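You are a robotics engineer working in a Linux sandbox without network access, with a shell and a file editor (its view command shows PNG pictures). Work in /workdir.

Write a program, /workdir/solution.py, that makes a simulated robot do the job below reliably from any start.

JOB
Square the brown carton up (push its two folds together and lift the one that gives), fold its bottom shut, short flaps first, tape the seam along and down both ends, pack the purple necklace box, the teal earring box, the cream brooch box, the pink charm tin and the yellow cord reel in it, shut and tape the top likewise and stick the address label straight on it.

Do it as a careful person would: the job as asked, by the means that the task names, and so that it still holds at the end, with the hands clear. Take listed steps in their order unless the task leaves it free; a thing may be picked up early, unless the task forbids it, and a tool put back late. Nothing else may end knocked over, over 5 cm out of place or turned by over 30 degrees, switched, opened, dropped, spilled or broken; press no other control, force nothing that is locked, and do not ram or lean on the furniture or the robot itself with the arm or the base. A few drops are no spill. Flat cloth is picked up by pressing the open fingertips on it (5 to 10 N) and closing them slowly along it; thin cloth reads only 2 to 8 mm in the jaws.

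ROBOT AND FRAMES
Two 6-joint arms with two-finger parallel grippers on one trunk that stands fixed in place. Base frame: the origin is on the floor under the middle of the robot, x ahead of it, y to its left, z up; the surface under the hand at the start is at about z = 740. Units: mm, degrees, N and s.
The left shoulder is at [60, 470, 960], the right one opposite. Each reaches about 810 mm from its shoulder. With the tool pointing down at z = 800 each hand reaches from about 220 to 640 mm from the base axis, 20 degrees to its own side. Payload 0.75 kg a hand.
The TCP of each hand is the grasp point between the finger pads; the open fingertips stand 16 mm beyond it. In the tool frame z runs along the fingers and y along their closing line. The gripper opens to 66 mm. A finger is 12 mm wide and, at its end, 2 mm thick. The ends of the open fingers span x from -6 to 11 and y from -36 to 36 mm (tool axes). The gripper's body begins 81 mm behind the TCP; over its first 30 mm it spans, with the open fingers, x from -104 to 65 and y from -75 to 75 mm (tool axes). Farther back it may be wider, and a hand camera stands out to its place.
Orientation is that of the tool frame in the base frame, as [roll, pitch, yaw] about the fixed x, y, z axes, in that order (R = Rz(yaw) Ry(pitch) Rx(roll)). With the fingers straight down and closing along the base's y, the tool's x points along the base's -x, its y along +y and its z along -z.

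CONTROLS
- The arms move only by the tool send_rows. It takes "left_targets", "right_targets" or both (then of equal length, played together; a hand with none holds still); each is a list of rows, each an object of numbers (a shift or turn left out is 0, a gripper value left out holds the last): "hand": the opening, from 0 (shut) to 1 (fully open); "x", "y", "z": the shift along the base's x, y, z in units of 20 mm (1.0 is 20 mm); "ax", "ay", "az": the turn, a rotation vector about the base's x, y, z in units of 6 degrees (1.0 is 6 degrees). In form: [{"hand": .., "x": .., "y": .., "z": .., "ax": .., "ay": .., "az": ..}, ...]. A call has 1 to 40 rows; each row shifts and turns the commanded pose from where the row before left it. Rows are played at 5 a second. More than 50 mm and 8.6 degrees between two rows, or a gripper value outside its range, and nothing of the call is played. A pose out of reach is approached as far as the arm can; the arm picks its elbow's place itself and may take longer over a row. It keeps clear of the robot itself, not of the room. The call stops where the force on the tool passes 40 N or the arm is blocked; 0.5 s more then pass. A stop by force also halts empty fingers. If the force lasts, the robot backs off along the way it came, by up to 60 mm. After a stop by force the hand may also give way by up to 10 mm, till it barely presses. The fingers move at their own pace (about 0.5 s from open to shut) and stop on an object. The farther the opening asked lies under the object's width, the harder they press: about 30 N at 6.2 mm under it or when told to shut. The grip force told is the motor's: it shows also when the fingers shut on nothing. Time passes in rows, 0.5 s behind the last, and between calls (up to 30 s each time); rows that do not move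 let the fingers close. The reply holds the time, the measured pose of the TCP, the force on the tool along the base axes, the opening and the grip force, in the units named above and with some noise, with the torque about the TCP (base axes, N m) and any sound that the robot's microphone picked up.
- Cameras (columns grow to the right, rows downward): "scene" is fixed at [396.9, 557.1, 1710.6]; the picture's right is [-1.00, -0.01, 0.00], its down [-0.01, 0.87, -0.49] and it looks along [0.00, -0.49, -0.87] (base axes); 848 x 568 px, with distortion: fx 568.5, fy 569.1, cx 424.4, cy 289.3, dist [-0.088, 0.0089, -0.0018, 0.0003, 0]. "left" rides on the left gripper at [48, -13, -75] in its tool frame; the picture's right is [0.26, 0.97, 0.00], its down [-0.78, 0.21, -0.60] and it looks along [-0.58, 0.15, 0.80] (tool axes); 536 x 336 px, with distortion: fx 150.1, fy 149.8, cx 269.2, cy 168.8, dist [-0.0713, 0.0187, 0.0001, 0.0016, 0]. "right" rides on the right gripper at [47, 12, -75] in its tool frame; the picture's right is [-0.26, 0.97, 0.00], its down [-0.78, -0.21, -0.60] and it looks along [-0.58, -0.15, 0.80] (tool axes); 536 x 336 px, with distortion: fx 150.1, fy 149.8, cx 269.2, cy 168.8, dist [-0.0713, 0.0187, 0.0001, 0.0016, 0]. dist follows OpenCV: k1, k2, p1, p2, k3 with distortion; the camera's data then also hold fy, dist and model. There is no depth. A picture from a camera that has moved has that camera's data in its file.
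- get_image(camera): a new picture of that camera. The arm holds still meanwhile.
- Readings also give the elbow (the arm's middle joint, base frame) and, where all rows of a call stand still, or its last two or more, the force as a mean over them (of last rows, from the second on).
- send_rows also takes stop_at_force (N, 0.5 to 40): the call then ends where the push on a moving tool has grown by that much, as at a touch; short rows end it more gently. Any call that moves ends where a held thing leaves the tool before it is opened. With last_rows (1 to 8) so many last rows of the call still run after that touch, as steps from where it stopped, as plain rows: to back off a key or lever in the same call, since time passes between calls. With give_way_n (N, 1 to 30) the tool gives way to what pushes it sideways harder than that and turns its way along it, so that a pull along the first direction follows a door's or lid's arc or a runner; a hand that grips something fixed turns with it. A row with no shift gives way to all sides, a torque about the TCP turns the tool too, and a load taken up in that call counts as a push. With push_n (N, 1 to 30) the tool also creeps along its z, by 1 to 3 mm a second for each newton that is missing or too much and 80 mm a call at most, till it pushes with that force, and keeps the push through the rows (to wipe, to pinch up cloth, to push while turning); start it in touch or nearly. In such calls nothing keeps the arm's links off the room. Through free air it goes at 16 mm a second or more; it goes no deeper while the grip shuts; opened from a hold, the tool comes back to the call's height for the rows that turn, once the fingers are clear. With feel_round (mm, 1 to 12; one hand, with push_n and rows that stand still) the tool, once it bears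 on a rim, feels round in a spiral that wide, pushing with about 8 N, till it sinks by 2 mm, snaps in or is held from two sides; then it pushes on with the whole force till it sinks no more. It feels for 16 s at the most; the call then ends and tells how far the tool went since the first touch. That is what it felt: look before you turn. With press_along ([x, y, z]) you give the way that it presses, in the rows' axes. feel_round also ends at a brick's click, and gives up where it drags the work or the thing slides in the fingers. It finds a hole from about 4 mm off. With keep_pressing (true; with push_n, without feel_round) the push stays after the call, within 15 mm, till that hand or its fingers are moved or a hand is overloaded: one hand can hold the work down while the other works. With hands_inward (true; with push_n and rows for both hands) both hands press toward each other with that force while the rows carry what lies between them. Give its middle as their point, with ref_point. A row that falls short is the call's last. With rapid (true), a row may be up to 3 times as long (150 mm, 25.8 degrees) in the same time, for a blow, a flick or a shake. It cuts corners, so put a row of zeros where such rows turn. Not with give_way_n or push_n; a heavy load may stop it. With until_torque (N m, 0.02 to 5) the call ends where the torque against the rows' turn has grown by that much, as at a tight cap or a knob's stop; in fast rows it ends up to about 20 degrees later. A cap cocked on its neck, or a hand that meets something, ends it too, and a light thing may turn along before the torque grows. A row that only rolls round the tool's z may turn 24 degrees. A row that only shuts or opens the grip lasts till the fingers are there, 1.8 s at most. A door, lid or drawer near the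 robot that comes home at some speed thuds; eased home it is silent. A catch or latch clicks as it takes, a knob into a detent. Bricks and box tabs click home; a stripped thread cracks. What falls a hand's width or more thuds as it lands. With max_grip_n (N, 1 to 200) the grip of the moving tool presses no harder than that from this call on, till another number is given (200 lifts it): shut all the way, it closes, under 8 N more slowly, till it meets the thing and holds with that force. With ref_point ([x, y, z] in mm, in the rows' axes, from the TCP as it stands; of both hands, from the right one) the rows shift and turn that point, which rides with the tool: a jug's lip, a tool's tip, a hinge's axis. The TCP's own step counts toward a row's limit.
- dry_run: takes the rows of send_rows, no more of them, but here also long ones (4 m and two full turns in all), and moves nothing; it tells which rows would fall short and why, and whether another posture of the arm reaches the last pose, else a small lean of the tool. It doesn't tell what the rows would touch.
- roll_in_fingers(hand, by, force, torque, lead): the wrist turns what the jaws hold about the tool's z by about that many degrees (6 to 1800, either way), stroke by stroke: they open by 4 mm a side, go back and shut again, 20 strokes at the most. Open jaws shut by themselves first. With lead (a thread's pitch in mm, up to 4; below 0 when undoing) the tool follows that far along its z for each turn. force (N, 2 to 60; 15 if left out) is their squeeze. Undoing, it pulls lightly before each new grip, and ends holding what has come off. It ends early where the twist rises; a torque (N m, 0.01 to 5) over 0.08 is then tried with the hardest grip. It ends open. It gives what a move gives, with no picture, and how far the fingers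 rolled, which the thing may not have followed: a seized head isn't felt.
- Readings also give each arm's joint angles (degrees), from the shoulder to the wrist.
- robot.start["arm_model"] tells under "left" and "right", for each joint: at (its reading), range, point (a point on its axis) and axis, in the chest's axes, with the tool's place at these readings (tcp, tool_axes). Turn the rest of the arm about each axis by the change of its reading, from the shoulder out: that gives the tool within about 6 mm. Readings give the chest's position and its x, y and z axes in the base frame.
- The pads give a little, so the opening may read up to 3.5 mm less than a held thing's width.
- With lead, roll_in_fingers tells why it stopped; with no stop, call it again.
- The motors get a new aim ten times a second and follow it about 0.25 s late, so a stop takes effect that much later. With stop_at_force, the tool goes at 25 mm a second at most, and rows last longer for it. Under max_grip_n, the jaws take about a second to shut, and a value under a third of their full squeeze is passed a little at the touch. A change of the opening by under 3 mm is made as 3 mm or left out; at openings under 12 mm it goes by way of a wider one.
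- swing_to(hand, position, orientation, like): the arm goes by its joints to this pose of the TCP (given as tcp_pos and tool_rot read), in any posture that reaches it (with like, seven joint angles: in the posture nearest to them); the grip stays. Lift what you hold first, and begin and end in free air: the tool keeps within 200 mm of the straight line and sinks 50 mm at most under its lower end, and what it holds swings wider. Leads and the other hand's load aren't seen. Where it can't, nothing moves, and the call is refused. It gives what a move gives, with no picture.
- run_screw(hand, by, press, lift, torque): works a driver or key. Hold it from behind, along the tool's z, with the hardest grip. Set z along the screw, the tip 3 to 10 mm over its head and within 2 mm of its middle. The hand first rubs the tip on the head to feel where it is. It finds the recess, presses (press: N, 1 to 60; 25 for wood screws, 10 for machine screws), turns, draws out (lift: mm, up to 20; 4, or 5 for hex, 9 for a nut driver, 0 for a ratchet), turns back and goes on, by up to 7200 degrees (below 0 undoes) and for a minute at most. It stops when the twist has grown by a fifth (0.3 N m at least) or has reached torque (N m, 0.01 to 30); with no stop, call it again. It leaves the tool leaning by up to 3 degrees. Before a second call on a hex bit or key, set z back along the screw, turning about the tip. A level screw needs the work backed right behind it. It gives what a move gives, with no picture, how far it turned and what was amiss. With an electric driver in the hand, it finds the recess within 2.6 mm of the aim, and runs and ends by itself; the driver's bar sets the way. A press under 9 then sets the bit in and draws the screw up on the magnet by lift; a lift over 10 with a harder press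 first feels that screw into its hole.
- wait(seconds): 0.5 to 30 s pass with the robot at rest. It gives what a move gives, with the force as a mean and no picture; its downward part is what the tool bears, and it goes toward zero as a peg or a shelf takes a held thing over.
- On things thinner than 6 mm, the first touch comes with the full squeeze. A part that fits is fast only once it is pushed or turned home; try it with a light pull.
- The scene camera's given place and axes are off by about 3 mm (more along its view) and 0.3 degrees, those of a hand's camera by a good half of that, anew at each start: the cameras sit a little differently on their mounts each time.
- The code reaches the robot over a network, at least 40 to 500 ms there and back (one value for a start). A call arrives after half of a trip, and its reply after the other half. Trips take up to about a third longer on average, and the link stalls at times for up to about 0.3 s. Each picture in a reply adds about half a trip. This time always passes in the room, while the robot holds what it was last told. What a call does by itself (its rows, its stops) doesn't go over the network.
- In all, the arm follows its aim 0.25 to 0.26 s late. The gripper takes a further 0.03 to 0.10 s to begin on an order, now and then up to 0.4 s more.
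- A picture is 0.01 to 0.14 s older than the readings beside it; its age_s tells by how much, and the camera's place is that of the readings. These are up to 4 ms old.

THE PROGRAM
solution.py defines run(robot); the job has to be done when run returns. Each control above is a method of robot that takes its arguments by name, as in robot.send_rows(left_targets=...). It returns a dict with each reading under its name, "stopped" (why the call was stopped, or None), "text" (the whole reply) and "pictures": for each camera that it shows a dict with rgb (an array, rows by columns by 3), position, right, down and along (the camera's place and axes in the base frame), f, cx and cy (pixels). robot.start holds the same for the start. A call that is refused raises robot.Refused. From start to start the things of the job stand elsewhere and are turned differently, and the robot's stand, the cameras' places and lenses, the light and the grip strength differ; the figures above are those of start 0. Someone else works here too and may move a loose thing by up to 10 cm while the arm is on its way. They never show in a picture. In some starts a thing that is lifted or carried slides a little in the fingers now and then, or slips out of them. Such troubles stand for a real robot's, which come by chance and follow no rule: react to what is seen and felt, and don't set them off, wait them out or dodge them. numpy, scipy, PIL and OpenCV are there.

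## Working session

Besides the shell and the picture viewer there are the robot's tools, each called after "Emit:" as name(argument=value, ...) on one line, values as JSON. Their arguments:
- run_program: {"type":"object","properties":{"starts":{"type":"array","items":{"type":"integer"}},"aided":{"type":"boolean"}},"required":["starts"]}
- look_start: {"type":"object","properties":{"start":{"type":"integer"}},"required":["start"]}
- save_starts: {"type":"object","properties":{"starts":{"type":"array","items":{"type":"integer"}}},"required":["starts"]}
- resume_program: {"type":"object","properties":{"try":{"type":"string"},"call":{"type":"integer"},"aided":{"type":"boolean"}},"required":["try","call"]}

Start 0 reads:
t: 0.0
left_tcp_pos: [332.6, 253.3, 1054.0]
left_tool_rot: [179.6, -0.6, 179.9]
left_force: [-0.2, 0.0, -0.1]
left_torque: [-0.02, 0.01, -0.01]
left_finger_gap: 66.0
left_gripper_force: 0.2
left_joint angles: [38.4, -1.7, 0.0, 93.2, 0.1, 89.3, 38.3]
left_elbow: [100.0, 437.9, 1261.9]
right_tcp_pos: [347.0, -71.1, 987.6]
right_tool_rot: [-179.3, -0.4, 180.0]
right_force: [-0.4, -0.8, -0.8]
right_torque: [0.08, 0.01, 0.01]
right_finger_gap: 66.0
right_gripper_force: 0.1
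right_joint angles: [54.3, 28.2, 0.0, 63.5, -0.1, 89.1, 54.3]
right_elbow: [173.1, -312.0, 1196.0]
chest position: [0.1, 0.1, 960.0]
chest axes: [[1.0, 0.0, 0.0], [0.0, 1.0, 0.0], [0.0, 0.0, 1.0]]
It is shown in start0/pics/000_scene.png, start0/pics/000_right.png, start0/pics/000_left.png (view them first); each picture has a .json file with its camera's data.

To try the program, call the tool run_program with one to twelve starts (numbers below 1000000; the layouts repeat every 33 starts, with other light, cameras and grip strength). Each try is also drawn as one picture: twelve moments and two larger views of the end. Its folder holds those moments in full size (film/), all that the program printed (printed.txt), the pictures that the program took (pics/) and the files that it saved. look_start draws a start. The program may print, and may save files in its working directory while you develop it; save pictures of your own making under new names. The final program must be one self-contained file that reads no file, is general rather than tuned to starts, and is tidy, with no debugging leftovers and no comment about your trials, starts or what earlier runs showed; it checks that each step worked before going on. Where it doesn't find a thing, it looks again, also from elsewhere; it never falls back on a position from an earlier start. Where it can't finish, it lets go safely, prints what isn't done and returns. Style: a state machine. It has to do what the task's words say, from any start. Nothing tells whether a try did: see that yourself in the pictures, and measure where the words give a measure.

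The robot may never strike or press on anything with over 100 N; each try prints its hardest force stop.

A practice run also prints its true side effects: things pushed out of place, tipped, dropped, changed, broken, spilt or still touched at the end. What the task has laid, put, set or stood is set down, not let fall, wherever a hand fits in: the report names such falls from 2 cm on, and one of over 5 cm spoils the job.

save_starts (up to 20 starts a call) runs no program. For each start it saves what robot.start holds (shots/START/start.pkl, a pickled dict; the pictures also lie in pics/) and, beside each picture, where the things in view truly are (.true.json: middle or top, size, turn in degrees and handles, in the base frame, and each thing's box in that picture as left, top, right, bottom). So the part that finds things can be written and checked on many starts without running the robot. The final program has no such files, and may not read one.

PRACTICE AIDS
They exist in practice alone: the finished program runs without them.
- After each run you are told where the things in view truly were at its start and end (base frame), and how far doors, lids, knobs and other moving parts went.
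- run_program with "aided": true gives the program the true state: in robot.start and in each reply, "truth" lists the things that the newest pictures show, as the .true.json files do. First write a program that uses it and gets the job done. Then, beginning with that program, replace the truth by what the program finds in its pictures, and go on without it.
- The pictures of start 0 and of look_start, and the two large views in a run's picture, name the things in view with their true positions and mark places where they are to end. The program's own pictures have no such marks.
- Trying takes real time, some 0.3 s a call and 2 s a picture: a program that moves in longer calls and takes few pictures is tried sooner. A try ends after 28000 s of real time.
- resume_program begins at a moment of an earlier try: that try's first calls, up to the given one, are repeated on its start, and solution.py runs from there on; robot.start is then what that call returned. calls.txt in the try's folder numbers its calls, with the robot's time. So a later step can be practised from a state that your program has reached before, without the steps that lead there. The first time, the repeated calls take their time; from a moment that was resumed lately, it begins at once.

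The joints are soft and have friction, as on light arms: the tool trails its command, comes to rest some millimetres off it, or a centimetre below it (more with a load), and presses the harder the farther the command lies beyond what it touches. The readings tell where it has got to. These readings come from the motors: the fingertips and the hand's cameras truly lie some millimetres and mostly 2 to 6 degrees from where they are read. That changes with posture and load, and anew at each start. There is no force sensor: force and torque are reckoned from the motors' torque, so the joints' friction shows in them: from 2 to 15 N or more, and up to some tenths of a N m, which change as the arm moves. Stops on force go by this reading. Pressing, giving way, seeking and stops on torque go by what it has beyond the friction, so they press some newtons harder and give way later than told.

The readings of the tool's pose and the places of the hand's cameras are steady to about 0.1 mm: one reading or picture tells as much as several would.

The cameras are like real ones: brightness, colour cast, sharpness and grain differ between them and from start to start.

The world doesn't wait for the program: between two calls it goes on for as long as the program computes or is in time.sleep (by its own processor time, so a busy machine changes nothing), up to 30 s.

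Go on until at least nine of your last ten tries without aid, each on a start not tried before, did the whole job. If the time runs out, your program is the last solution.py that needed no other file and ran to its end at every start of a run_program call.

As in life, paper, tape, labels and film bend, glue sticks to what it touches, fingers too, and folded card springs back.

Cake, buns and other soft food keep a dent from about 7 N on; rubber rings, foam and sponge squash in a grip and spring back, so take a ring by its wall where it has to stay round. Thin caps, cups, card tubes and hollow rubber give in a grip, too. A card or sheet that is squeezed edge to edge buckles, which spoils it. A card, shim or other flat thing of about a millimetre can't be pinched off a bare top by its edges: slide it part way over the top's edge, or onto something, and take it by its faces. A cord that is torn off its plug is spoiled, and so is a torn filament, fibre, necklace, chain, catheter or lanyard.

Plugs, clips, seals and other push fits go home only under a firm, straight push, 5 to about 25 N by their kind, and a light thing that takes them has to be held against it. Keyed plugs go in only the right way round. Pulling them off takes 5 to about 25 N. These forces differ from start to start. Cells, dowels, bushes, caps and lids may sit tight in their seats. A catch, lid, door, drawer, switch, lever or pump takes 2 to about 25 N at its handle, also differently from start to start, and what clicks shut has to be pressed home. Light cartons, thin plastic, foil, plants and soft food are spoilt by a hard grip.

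```bash
cd /workdir && ls -laR . | head -50 && nproc && free -g && python3 -V
```

```text
.:
total 16
drwxr-xr-x  4 agent agent 4096 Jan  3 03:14 .
drwxr-xr-x 22 root  root  4096 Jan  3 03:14 ..
drwxr-xr-x  2 agent agent 4096 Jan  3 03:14 pics
drwxr-xr-x  3 agent agent 4096 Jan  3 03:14 start0

./pics:
total 8
drwxr-xr-x 2 agent agent 4096 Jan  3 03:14 .
drwxr-xr-x 4 agent agent 4096 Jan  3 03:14 ..

./start0:
total 12
drwxr-xr-x 3 agent agent 4096 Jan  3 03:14 .
drwxr-xr-x 4 agent agent 4096 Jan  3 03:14 ..
drwxr-xr-x 2 agent agent 4096 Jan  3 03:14 pics

./start0/pics:
total 1120
drwxr-xr-x 2 agent agent   4096 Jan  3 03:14 .
drwxr-xr-x 3 agent agent   4096 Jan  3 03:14 ..
-rw-r--r-- 1 agent agent    271 Jan  1  1970 000_left.json
-rw-r--r-- 1 agent agent 230550 Jan  1  1970 000_left.png
-rw-r--r-- 1 agent agent    275 Jan  1  1970 000_right.json
-rw-r--r-- 1 agent agent 233970 Jan  1  1970 000_right.png
-rw-r--r-- 1 agent agent    271 Jan  1  1970 000_scene.json
-rw-r--r-- 1 agent agent 651945 Jan  1  1970 000_scene.png
2
               total        used        free      shared  buff/cache   available
Mem:               3           0           3           0           0           3
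Swap:              0           0           0
Python 3.13.15
```

View /workdir/start0/pics/000_scene.png

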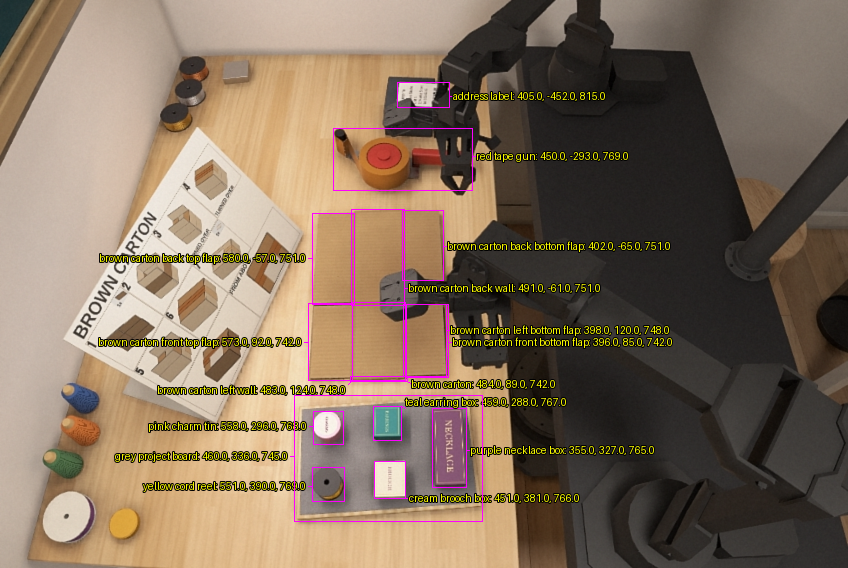

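View /workdir/start0/pics/000_right.png

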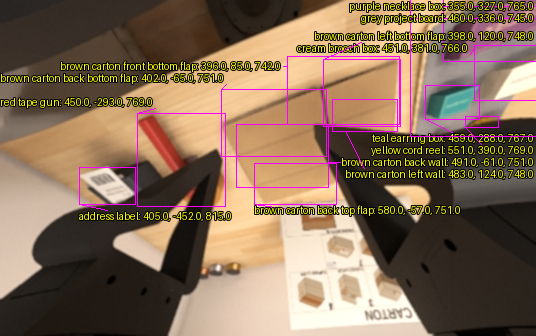

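View /workdir/start0/pics/000_left.png

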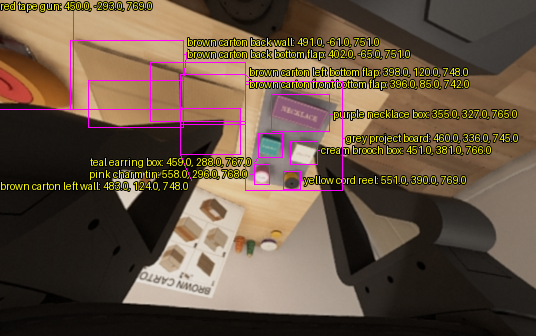

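Emit:
save_starts(starts=[0,1,2,3,4,5,6,7,8,9,10,11,12,13,14,15,16,17,18,19])

```text
shots/0: start.pkl, pics/000_scene.true.json, pics/000_right.true.json, pics/000_left.true.json
shots/1: start.pkl, pics/000_scene.true.json, pics/000_right.true.json, pics/000_left.true.json
shots/2: start.pkl, pics/000_scene.true.json, pics/000_right.true.json, pics/000_left.true.json
shots/3: start.pkl, pics/000_scene.true.json, pics/000_right.true.json, pics/000_left.true.json
shots/4: start.pkl, pics/000_scene.true.json, pics/000_right.true.json, pics/000_left.true.json
shots/5: start.pkl, pics/000_scene.true.json, pics/000_right.true.json, pics/000_left.true.json
shots/6: start.pkl, pics/000_scene.true.json, pics/000_right.true.json, pics/000_left.true.json
shots/7: start.pkl, pics/000_scene.true.json, pics/000_right.true.json, pics/000_left.true.json
shots/8: start.pkl, pics/000_scene.true.json, pics/000_right.true.json, pics/000_left.true.json
shots/9: start.pkl, pics/000_scene.true.json, pics/000_right.true.json, pics/000_left.true.json
shots/10: start.pkl, pics/000_scene.true.json, pics/000_right.true.json, pics/000_left.true.json
shots/11: start.pkl, pics/000_scene.true.json, pics/000_right.true.json, pics/000_left.true.json
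shots/12: start.pkl, pics/000_scene.true.json, pics/000_right.true.json, pics/000_left.true.json
shots/13: start.pkl, pics/000_scene.true.json, pics/000_right.true.json, pics/000_left.true.json
shots/14: start.pkl, pics/000_scene.true.json, pics/000_right.true.json, pics/000_left.true.json
shots/15: start.pkl, pics/000_scene.true.json, pics/000_right.true.json, pics/000_left.true.json
shots/16: start.pkl, pics/000_scene.true.json, pics/000_right.true.json, pics/000_left.true.json
shots/17: start.pkl, pics/000_scene.true.json, pics/000_right.true.json, pics/000_left.true.json
shots/18: start.pkl, pics/000_scene.true.json, pics/000_right.true.json, pics/000_left.true.json
shots/19: start.pkl, pics/000_scene.true.json, pics/000_right.true.json, pics/000_left.true.json
```

```bash
cd /workdir && cat start0/pics/*.json; pip list 2>/dev/null
```

```text
{"position": [285.0, 239.5, 1129.7], "right": [-0.2546, 0.967, 0.009], "down": [0.7818, 0.2004, 0.5905], "along": [0.5692, 0.1575, -0.807], "f": 150.1, "cx": 269.2, "cy": 168.8, "fy": 149.8, "dist": [-0.0713, 0.0187, 0.0001, 0.0016, 0], "model": "radial", "age_s": 0.111}{"position": [300.9, -57.7, 1063.5], "right": [0.2557, 0.9667, -0.0129], "down": [0.7793, -0.1982, 0.5944], "along": [0.572, -0.1621, -0.8041], "f": 150.1, "cx": 269.2, "cy": 168.8, "fy": 149.8, "dist": [-0.0713, 0.0187, 0.0001, 0.0016, 0], "model": "radial", "age_s": 0.108}{"position": [396.9, 557.1, 1710.6], "right": [-1.0, -0.0058, 0.0], "down": [-0.005, 0.8722, -0.4891], "along": [0.0028, -0.4891, -0.8722], "f": 568.5, "cx": 424.4, "cy": 289.3, "fy": 569.1, "dist": [-0.088, 0.0089, -0.0018, 0.0003, 0], "model": "radial", "age_s": 0.104}
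```

Emit:
save_starts(starts=[20,21,22,23,24,25,26,27,28,29,30,31,32,33,34,35,36,37,38,39])

```text
shots/20: start.pkl, pics/000_scene.true.json, pics/000_right.true.json, pics/000_left.true.json
shots/21: start.pkl, pics/000_scene.true.json, pics/000_right.true.json, pics/000_left.true.json
shots/22: start.pkl, pics/000_scene.true.json, pics/000_right.true.json, pics/000_left.true.json
shots/23: start.pkl, pics/000_scene.true.json, pics/000_right.true.json, pics/000_left.true.json
shots/24: start.pkl, pics/000_scene.true.json, pics/000_right.true.json, pics/000_left.true.json
shots/25: start.pkl, pics/000_scene.true.json, pics/000_right.true.json, pics/000_left.true.json
shots/26: start.pkl, pics/000_scene.true.json, pics/000_right.true.json, pics/000_left.true.json
shots/27: start.pkl, pics/000_scene.true.json, pics/000_right.true.json, pics/000_left.true.json
shots/28: start.pkl, pics/000_scene.true.json, pics/000_right.true.json, pics/000_left.true.json
shots/29: start.pkl, pics/000_scene.true.json, pics/000_right.true.json, pics/000_left.true.json
shots/30: start.pkl, pics/000_scene.true.json, pics/000_right.true.json, pics/000_left.true.json
shots/31: start.pkl, pics/000_scene.true.json, pics/000_right.true.json, pics/000_left.true.json
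shots/32: start.pkl, pics/000_scene.true.json, pics/000_right.true.json, pics/000_left.true.json
shots/33: start.pkl, pics/000_scene.true.json, pics/000_right.true.json, pics/000_left.true.json
shots/34: start.pkl, pics/000_scene.true.json, pics/000_right.true.json, pics/000_left.true.json
shots/35: start.pkl, pics/000_scene.true.json, pics/000_right.true.json, pics/000_left.true.json
shots/36: start.pkl, pics/000_scene.true.json, pics/000_right.true.json, pics/000_left.true.json
shots/37: start.pkl, pics/000_scene.true.json, pics/000_right.true.json, pics/000_left.true.json
shots/38: start.pkl, pics/000_scene.true.json, pics/000_right.true.json, pics/000_left.true.json
shots/39: start.pkl, pics/000_scene.true.json, pics/000_right.true.json, pics/000_left.true.json
```

```bash
cd /workdir && ls shots/0 shots/0/pics; python3 -c "
import json
d=json.load(open('shots/0/pics/000_scene.true.json'))
print(json.dumps(d,indent=0).replace('\n',' '))
import pickle
s=pickle.load(open('shots/0/start.pkl','rb'))
for k,v in s.items():
    if k!='pictures': print(k,':',v)
print({k:{kk:(vv if kk!='rgb' else vv.shape) for kk,vv in v.items()} for k,v in s['pictures'].items()})
"; python3 -c "
import numpy, scipy, cv2, PIL; print(numpy.__version__, scipy.__version__, cv2.__version__, PIL.__version__)
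import matplotlib" 
```

```text
shots/0:
pics
start.pkl

shots/0/pics:
000_left.json
000_left.png
000_left.true.json
000_right.json
000_right.png
000_right.true.json
000_scene.json
000_scene.png
000_scene.true.json
{ "time_s": 0.0, "things": [ { "name": "brown carton", "centre": [ 484.0, 89.0, 742.0 ], "size": [ 220.0, 101.0, 4.0 ], "yaw": -87.0, "tilt": 0, "foot_top_z": [ 740.0, 743.0 ], "box": [ 350, 376, 407, 381 ] }, { "name": "purple necklace box", "centre": [ 355.0, 327.0, 765.0 ], "size": [ 125.0, 50.0, 28.0 ], "yaw": 92.0, "tilt": 0, "foot_top_z": [ 751.0, 779.0 ], "box": [ 432, 408, 466, 487 ] }, { "name": "teal earring box", "centre": [ 459.0, 288.0, 767.0 ], "size": [ 52.0, 46.0, 32.0 ], "yaw": 92.0, "tilt": 0, "foot_top_z": [ 751.0, 783.0 ], "box": [ 373, 406, 401, 440 ] }, { "name": "cream brooch box", "centre": [ 451.0, 381.0, 766.0 ], "size": [ 56.0, 50.0, 30.0 ], "yaw": 92.0, "tilt": 0, "foot_top_z": [ 751.0, 781.0 ], "box": [ 374, 461, 405, 498 ] }, { "name": "pink charm tin", "centre": [ 558.0, 296.0, 768.0 ], "size": [ 48.0, 48.0, 35.0 ], "yaw": 95.0, "tilt": 0, "foot_top_z": [ 751.0, 786.0 ], "box": [ 313, 411, 343, 444 ] }, { "name": "yellow cord reel", "centre": [ 551.0, 390.0, 769.0 ], "size": [ 46.0, 46.0, 36.0 ], "yaw": 95.0, "tilt": 0, "foot_top_z": [ 751.0, 787.0 ], "box": [ 312, 467, 344, 501 ] }, { "name": "address label", "centre": [ 405.0, -452.0, 815.0 ], "size": [ 76.0, 114.0, 0.0 ], "yaw": -93.0, "tilt": 0, "foot_top_z": [ 814.0, 816.0 ], "box": [ 397, 82, 449, 107 ] }, { "name": "brown carton back bottom flap", "centre": [ 402.0, -65.0, 751.0 ], "handles": [ [ 374.0, -102.0, 751.0 ] ], "moves": "turns", "axis": [ 0.04, -1.0, 0.0 ], "pivot": [ 440.0, -63.0, 751.0 ], "now": 0.0, "shut_open": [ 90.0, 0.0 ], "box": [ 402, 210, 443, 280 ] },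 { "name": "brown carton back wall", "centre": [ 491.0, -61.0, 751.0 ], "moves": "turns", "axis": [ -1.0, -0.04, 0.0 ], "pivot": [ 496.0, -171.0, 749.0 ], "now": 178.0, "shut_open": [ 90.0, 0.0 ], "box": [ 351, 209, 404, 305 ] }, { "name": "brown carton front bottom flap", "centre": [ 396.0, 85.0, 742.0 ], "handles": [ [ 364.0, 119.0, 742.0 ] ], "moves": "turns", "axis": [ -0.04, 1.0, 0.0 ], "pivot": [ 434.0, 86.0, 742.0 ], "now": 0.0, "shut_open": [ 90.0, 0.0 ], "box": [ 406, 304, 448, 377 ] }, { "name": "brown carton left bottom flap", "centre": [ 398.0, 120.0, 748.0 ], "handles": [ [ 369.0, 95.0, 749.0 ] ], "moves": "turns", "axis": [ 0.04, -1.0, 0.03 ], "pivot": [ 436.0, 122.0, 748.0 ], "now": 0.0, "shut_open": [ 90.0, 0.0 ], "box": [ 403, 304, 446, 376 ] }, { "name": "brown carton back top flap", "centre": [ 580.0, -57.0, 751.0 ], "handles": [ [ 610.0, -56.0, 751.0 ] ], "moves": "turns", "axis": [ -0.04, 1.0, 0.0 ], "pivot": [ 542.0, -59.0, 751.0 ], "now": 0.0, "shut_open": [ 90.0, 0.0 ], "box": [ 312, 213, 354, 304 ] }, { "name": "brown carton left wall", "centre": [ 483.0, 124.0, 748.0 ], "moves": "turns", "axis": [ -1.0, -0.04, 0.0 ], "pivot": [ 486.0, 49.0, 749.0 ], "now": 2.0, "shut_open": [ 90.0, 0.0 ], "box": [ 352, 302, 405, 380 ] }, { "name": "red tape gun", "centre": [ 450.0, -293.0, 769.0 ], "size": [ 307.0, 125.0, 58.0 ], "yaw": -3.0, "tilt": 0, "foot_top_z": [ 740.0, 798.0 ], "handles": [ [ 356.0, -305.0, 769.0 ] ], "box": [ 333, 128, 472, 190 ] }, { "name": "grey project board", "centre": [ 460.0, 336.0, 745.0 ], "size": [ 190.0, 300.0, 11.0 ], "yaw": 95.0, "tilt": 0, "foot_top_z": [ 740.0, 751.0 ], "box": [ 294, 395, 482, 521 ] }, { "name": "brown carton front top flap", "centre": [ 573.0, 92.0, 742.0 ], "handles": [ [ 603.0, 94.0, 742.0 ] ], "moves":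 "turns", "axis": [ 0.04, -1.0, 0.0 ], "pivot": [ 535.0, 91.0, 742.0 ], "now": 0.0, "shut_open": [ 90.0, 0.0 ], "box": [ 308, 303, 352, 380 ] } ] }
stopped : None
text : t: 0.0
left_tcp_pos: [332.6, 253.3, 1054.0]
left_tool_rot: [179.6, -0.6, 179.9]
left_force: [-0.2, 0.0, -0.1]
left_torque: [-0.02, 0.01, -0.01]
left_finger_gap: 66.0
left_gripper_force: 0.2
left_joint angles: [38.4, -1.7, 0.0, 93.2, 0.1, 89.3, 38.3]
left_elbow: [100.0, 437.9, 1261.9]
right_tcp_pos: [347.0, -71.1, 987.6]
right_tool_rot: [-179.3, -0.4, 180.0]
right_force: [-0.4, -0.8, -0.8]
right_torque: [0.08, 0.01, 0.01]
right_finger_gap: 66.0
right_gripper_force: 0.1
right_joint angles: [54.3, 28.2, 0.0, 63.5, -0.1, 89.1, 54.3]
right_elbow: [173.1, -312.0, 1196.0]
chest position: [0.1, 0.1, 960.0]
chest axes: [[1.0, 0.0, 0.0], [0.0, 1.0, 0.0], [0.0, 0.0, 1.0]]
t : 0.0
left_tcp_pos : [332.6, 253.3, 1054.0]
left_tool_rot : [179.6, -0.6, 179.9]
left_force : [-0.2, 0.0, -0.1]
left_torque : [-0.02, 0.01, -0.01]
left_finger_gap : 66.0
left_gripper_force : 0.2
left_joint angles : [38.4, -1.7, 0.0, 93.2, 0.1, 89.3, 38.3]
left_elbow : [100.0, 437.9, 1261.9]
right_tcp_pos : [347.0, -71.1, 987.6]
right_tool_rot : [-179.3, -0.4, 180.0]
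right_force : [-0.4, -0.8, -0.8]
right_torque : [0.08, 0.01, 0.01]
right_finger_gap : 66.0
right_gripper_force : 0.1
right_joint angles : [54.3, 28.2, 0.0, 63.5, -0.1, 89.1, 54.3]
right_elbow : [173.1, -312.0, 1196.0]
chest position : [0.1, 0.1, 960.0]
chest axes : [[1.0, 0.0, 0.0], [0.0, 1.0, 0.0], [0.0, 0.0, 1.0]]
arm_model : {'left': {'at': [38.42, -1.67, 0.0, 93.15, 0.09, 89.26, 38.27], 'range': [[-175.0, 175.0], [-104.0, 70.0], [0.0, 0.0], [2.0, 178.0], [-175.0, 175.0], [-105.0, 126.0], [-175.0, 175.0]], 'point': [[60.0, 470.0, -48.0], [60.0, 470.0, 0.0], [60.0, 470.0, 0.0], [99.8, 438.4, 301.6], [256.5, 314.2, 296.4], [334.8, 252.1, 293.8], [333.6, 252.8, 189.1]], 'axis': [[0.0, 0.0, -1.0], [0.6214, 0.7835, 0.0], [0.0, 0.0, 0.0], [0.6214, 0.7835, 0.0], [-0.7832, 0.6212, 0.0259], [0.6213, 0.7835, -0.0016], [0.0111, -0.0068, 0.9999]], 'slides': [False, False, False, False, False, False, False], 'tcp': [332.6, 253.4, 94.1], 'tool_axes': [[-0.9999, 0.0016, 0.0103], [0.0017, 1.0, 0.0068], [-0.0103, 0.0068, -0.9999]]}, 'right': {'at': [54.29, 28.19, 0.0, 63.51, -0.05, 89.1, 54.26], 'range': [[-175.0, 175.0], [-104.0, 70.0], [0.0, 0.0], [2.0, 178.0], [-175.0, 175.0], [-105.0, 126.0], [-175.0, 175.0]], 'point': [[60.0, -470.0, -48.1], [60.0, -470.0, 0.0], [60.0, -470.0, 0.0], [173.4, -312.3, 236.3], [290.0, -150.0, 230.4], [348.4, -68.8, 227.4], [347.6, -70.1, 122.7]], 'axis': [[0.0, 0.0, 1.0], [-0.812, 0.5837, 0.0], [0.0, 0.0, 0.0], [-0.812, 0.5837, 0.0], [0.5834, 0.8116, -0.0296], [-0.812, 0.5836, -0.0009], [-0.0074, -0.0119, -0.9999]], 'slides': [False, False, False, False, False, False, False], 'tcp': [347.0, -71.2, 27.7], 'tool_axes': [[-1.0, 0.0002, 0.0066], [0.0001, 0.9999, -0.0119], [-0.0066, -0.0119, -0.9999]]}}
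{'scene': {'position': array([ 396.9,  557.1, 1710.6]), 'right': array([-1.    , -0.0058,  0.    ]), 'down': array([-0.005 ,  0.8722, -0.4891]), 'along': array([ 0.0028, -0.4891, -0.8722]), 'f': 568.5, 'cx': 424.4, 'cy': 289.3, 'fy': 569.1, 'dist': array([-0.088 ,  0.0089, -0.0018,  0.0003,  0.    ]), 'model': 'radial', 'age_s': 0.104, 'rgb': (568, 848, 3)}, 'right': {'position': array([ 300.9,  -57.7, 1063.5]), 'right': array([ 0.2557,  0.9667, -0.0129]), 'down': array([ 0.7793, -0.1982,  0.5944]), 'along': array([ 0.572 , -0.1621, -0.8041]), 'f': 150.1, 'cx': 269.2, 'cy': 168.8, 'fy': 149.8, 'dist': array([-0.0713,  0.0187,  0.0001,  0.0016,  0.    ]), 'model': 'radial', 'age_s': 0.108, 'rgb': (336, 536, 3)}, 'left': {'position': array([ 285. ,  239.5, 1129.7]), 'right': array([-0.2546,  0.967 ,  0.009 ]), 'down': array([0.7818, 0.2004, 0.5905]), 'along': array([ 0.5692,  0.1575, -0.807 ]), 'f': 150.1, 'cx': 269.2, 'cy': 168.8, 'fy': 149.8, 'dist': array([-0.0713,  0.0187,  0.0001,  0.0016,  0.    ]), 'model': 'radial', 'age_s': 0.111, 'rgb': (336, 536, 3)}}
2.3.5 1.16.1 4.12.0 12.3.0Traceback (most recent call last):
  File "<string>", line 3, in <module>
    import matplotlib
ModuleNotFoundError: No module named 'matplotlib'
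```

```bash
cd /workdir && mkdir -p v && python3 -c "
from PIL import Image
ims=[Image.open(f'shots/{i}/pics/000_scene.png') for i in range(12)]
W=Image.new('RGB',(848*2,568*2))
for k in range(3):
    for j in range(4):
        W.paste(ims[k*4+j],((j%2)*848,(j//2)*568))
    W.save(f'v/m{k}.png')
im=ims[0].crop((50,110,320,430)).resize((1080,1280),Image.LANCZOS).rotate(-52,expand=True,resample=Image.BICUBIC);im.save('v/sheet.png')
"
```

```text
(no output)
```

View /workdir/v/m0.png

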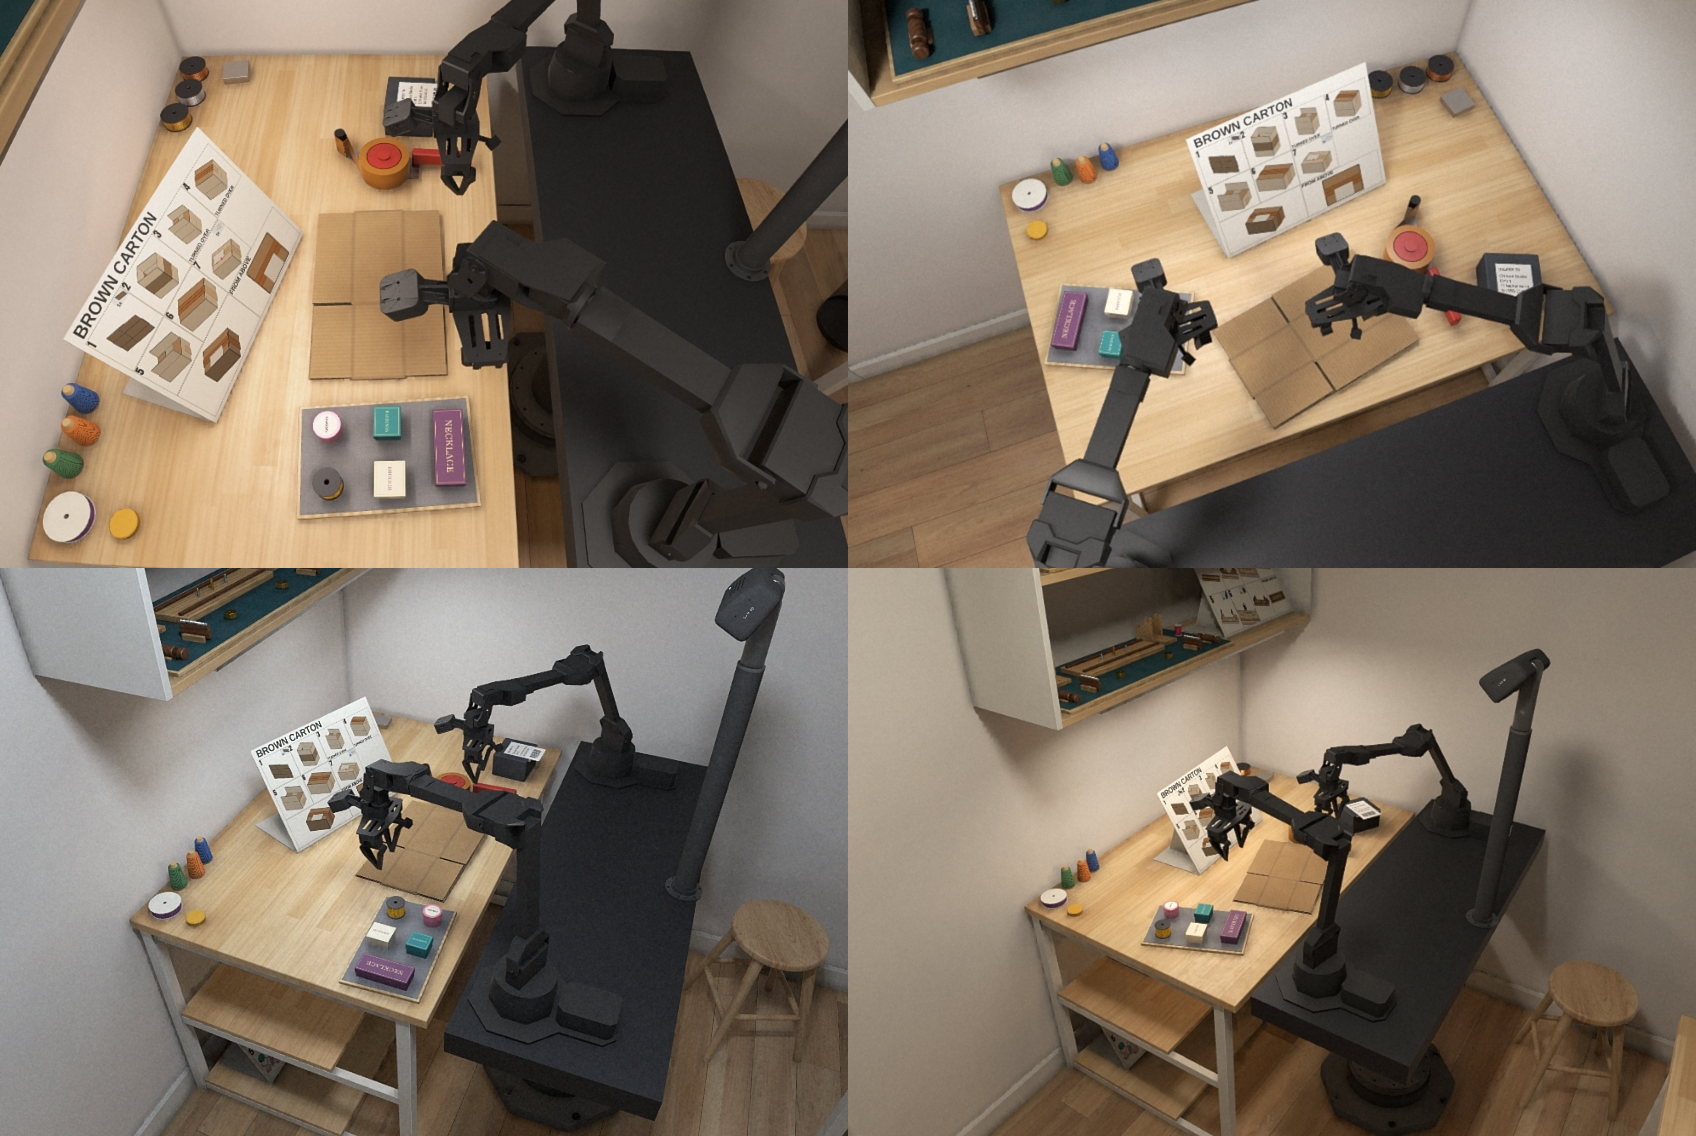

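View /workdir/v/sheet.png

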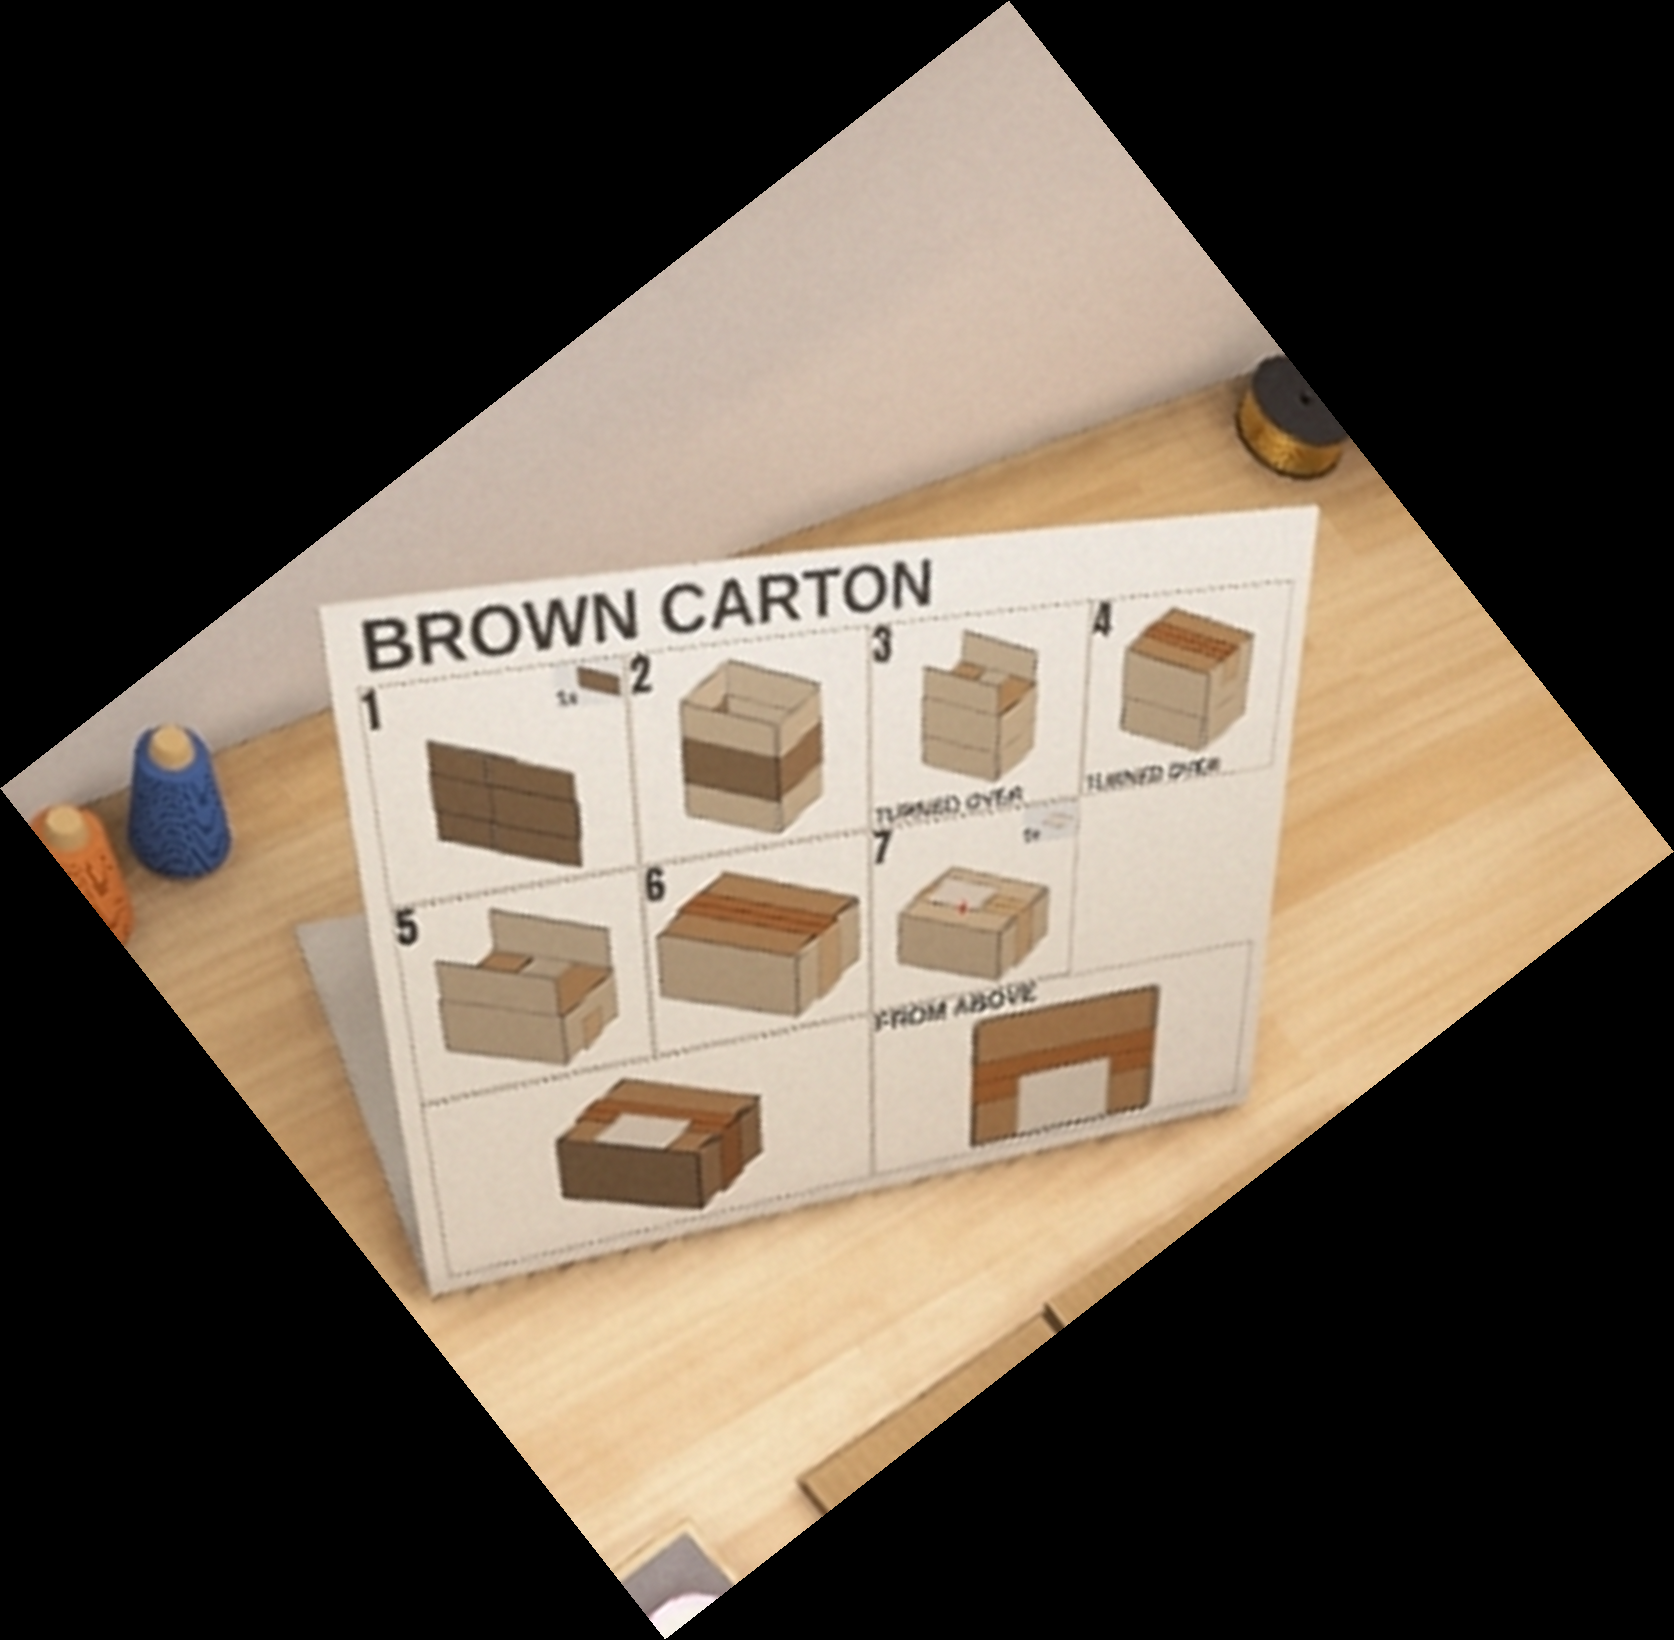

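```bash
cd /workdir && python3 -c "
import json,pickle,numpy as np
for i in range(40):
    T={}
    for c in ['scene','left','right']:
        for t in json.load(open(f'shots/{i}/pics/000_{c}.true.json'))['things']: T[t['name']]=t
    s=pickle.load(open(f'shots/{i}/start.pkl','rb'))
    def f(n):
        t=T.get(n)
        if not t: return 'NA'
        return ' '.join('%d'%v for v in t['centre'])+' y%d'%t.get('yaw',0)
    p=s['pictures']['scene']
    print(i,'| C',f('brown carton'),T.get('brown carton',{}).get('size'),'| G',f('red tape gun'),'| L',f('address label'),'| B',f('grey project board'),'| cam',p['position'].round(0),p['f'],p['rgb'].shape[:2])
"

```

```text
0 | C 484 89 742 y-87 [220.0, 101.0, 4.0] | G 450 -293 769 y-3 | L 405 -452 815 y-93 | B 460 336 745 y95 | cam [ 397.  557. 1711.] 568.5 (568, 848)
1 | C 412 28 742 y-78 [220.0, 101.0, 4.0] | G NA | L 353 -465 815 y-112 | B NA | cam [ -41.  225. 2154.] 707.7 (568, 848)
2 | C 468 55 742 y-91 [220.0, 101.0, 4.0] | G NA | L 331 -503 815 y-92 | B 383 347 745 y4 | cam [-104. 1396. 1954.] 707.7 (568, 848)
3 | C 419 63 742 y-73 [220.0, 101.0, 4.0] | G NA | L 367 -423 815 y-120 | B 512 374 745 y114 | cam [-534. 1652. 2057.] 707.7 (568, 848)
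4 | C 480 -10 742 y-90 [220.0, 101.0, 4.0] | G NA | L 404 -510 815 y-90 | B 453 215 745 y91 | cam [ -93.  866. 1537.] 707.7 (568, 848)
5 | C 493 100 742 y-93 [220.0, 101.0, 4.0] | G NA | L 342 -514 815 y-65 | B 584 364 745 y-107 | cam [ 185.  722. 2018.] 707.7 (568, 848)
6 | C 457 46 742 y-125 [220.0, 101.0, 4.0] | G NA | L 314 -462 815 y-95 | B 436 341 745 y-84 | cam [ -55. 1290. 1972.] 707.7 (568, 848)
7 | C 456 14 742 y-82 [220.0, 101.0, 4.0] | G 425 -317 769 y-1 | L 376 -467 815 y-104 | B 525 333 745 y-129 | cam [ -11.  417. 1628.] 707.7 (568, 848)
8 | C 439 102 742 y-79 [220.0, 101.0, 4.0] | G NA | L 447 -462 815 y-76 | B 489 388 745 y70 | cam [-153.  578. 1947.] 707.7 (568, 848)
9 | C 417 33 742 y-69 [220.0, 101.0, 4.0] | G NA | L 428 -488 815 y-55 | B 573 354 745 y-119 | cam [ 144.  764. 1407.] 643.1 (568, 848)
10 | C 380 63 742 y-89 [220.0, 101.0, 4.0] | G NA | L 354 -460 815 y-90 | B 468 352 745 y-110 | cam [  15.   85. 2179.] 707.7 (568, 848)
11 | C 421 55 742 y-86 [220.0, 101.0, 4.0] | G NA | L 454 -429 815 y-89 | B NA | cam [-434. 1712. 2058.] 707.7 (568, 848)
12 | C 436 58 742 y-71 [220.0, 101.0, 4.0] | G NA | L 379 -427 815 y-111 | B 523 384 745 y-19 | cam [ 160. 1090. 1649.] 707.7 (568, 848)
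13 | C 424 11 742 y-93 [220.0, 101.0, 4.0] | G NA | L 393 -562 815 y-56 | B NA | cam [ -63.  585. 1824.] 559.1 (568, 848)
14 | C NA None | G NA | L 397 -435 815 y-82 | B 464 392 745 y46 | cam [ 129.  612. 1721.] 519.2 (568, 848)
15 | C 389 63 742 y-83 [220.0, 101.0, 4.0] | G NA | L 405 -442 815 y-76 | B NA | cam [ -70. -324. 1731.] 586.3 (568, 848)
16 | C 462 27 742 y-91 [220.0, 101.0, 4.0] | G NA | L 335 -466 815 y-108 | B NA | cam [ 268.  810. 1388.] 700.8 (568, 848)
17 | C 430 40 742 y-90 [220.0, 101.0, 4.0] | G NA | L 406 -486 815 y-120 | B 519 335 745 y45 | cam [-170.  838. 2287.] 707.7 (568, 848)
18 | C 372 98 742 y-93 [220.0, 101.0, 4.0] | G NA | L 328 -414 815 y-80 | B 552 341 745 y92 | cam [ -95. 1172. 2054.] 707.7 (568, 848)
19 | C 390 26 742 y-84 [220.0, 101.0, 4.0] | G NA | L 335 -468 815 y-112 | B 601 332 745 y172 | cam [ 102.  992. 1722.] 707.7 (568, 848)
20 | C 403 39 742 y-89 [220.0, 101.0, 4.0] | G NA | L 393 -484 815 y-63 | B NA | cam [  -0.  804. 1816.] 707.7 (568, 848)
21 | C 430 40 742 y-90 [220.0, 101.0, 4.0] | G NA | L 354 -460 815 y-90 | B 428 362 745 y119 | cam [ -13.  655. 1975.] 707.7 (568, 848)
22 | C 409 80 742 y-109 [220.0, 101.0, 4.0] | G NA | L 347 -483 815 y-103 | B NA | cam [ 111.  699. 1495.] 607.5 (568, 848)
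23 | C 430 40 742 y-90 [220.0, 101.0, 4.0] | G NA | L 354 -460 815 y-90 | B 538 306 745 y-102 | cam [   0.  -54. 2130.] 707.7 (568, 848)
24 | C 407 -24 742 y-58 [220.0, 101.0, 4.0] | G NA | L 421 -523 815 y-120 | B 442 306 745 y-117 | cam [ 163.  735. 1429.] 603.8 (568, 848)
25 | C 447 36 742 y-93 [220.0, 101.0, 4.0] | G NA | L 364 -470 815 y-109 | B NA | cam [ -51.  705. 1755.] 707.7 (568, 848)
26 | C NA None | G NA | L 410 -505 815 y-100 | B 560 337 745 y167 | cam [-422.  878. 2121.] 707.7 (568, 848)
27 | C 437 -24 742 y-77 [220.0, 101.0, 4.0] | G NA | L 410 -547 815 y-84 | B 446 278 745 y57 | cam [-445.  850. 2113.] 707.7 (568, 848)
28 | C 480 40 742 y-90 [220.0, 101.0, 4.0] | G NA | L 475 -485 815 y-66 | B 496 337 745 y-176 | cam [ 263.  647. 1639.] 566.4 (568, 848)
29 | C 430 40 742 y-90 [220.0, 101.0, 4.0] | G 457 -287 769 y2 | L 414 -463 815 y-105 | B 510 344 745 y136 | cam [ 497.  817. 1394.] 585.2 (568, 848)
30 | C 440 64 742 y-113 [220.0, 101.0, 4.0] | G NA | L 356 -415 815 y-117 | B NA | cam [-602.  902. 1978.] 707.7 (568, 848)
31 | C 420 101 742 y-107 [220.0, 101.0, 4.0] | G NA | L 333 -454 815 y-79 | B 534 400 745 y4 | cam [ 421.  891. 1444.] 619.5 (568, 848)
32 | C 380 70 742 y-68 [220.0, 101.0, 4.0] | G NA | L 361 -402 815 y-92 | B 504 388 745 y25 | cam [ 107.  590. 1630.] 541.2 (568, 848)
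33 | C 484 89 742 y-87 [220.0, 101.0, 4.0] | G NA | L 405 -452 815 y-93 | B 460 336 745 y95 | cam [ 361. 1131. 1575.] 707.7 (568, 848)
34 | C NA None | G NA | L 353 -466 815 y-112 | B 587 342 745 y-24 | cam [-364.  918. 2162.] 707.7 (568, 848)
35 | C 468 55 742 y-91 [220.0, 101.0, 4.0] | G NA | L 331 -503 815 y-92 | B 383 347 745 y4 | cam [ 162. 1174. 1667.] 707.7 (568, 848)
36 | C 419 63 742 y-73 [220.0, 101.0, 4.0] | G NA | L 367 -423 815 y-120 | B 512 374 745 y114 | cam [ 176.  784. 1434.] 664.7 (568, 848)
37 | C 480 -10 742 y-90 [220.0, 101.0, 4.0] | G NA | L 404 -510 815 y-90 | B 453 215 745 y91 | cam [ 115.  837. 1696.] 707.7 (568, 848)
38 | C 493 100 742 y-93 [220.0, 101.0, 4.0] | G NA | L 342 -514 815 y-65 | B 584 364 745 y-107 | cam [ -91. 1047. 2194.] 707.7 (568, 848)
39 | C NA None | G NA | L 314 -462 815 y-95 | B 436 341 745 y-84 | cam [-193.  705. 1889.] 707.7 (568, 848)
```

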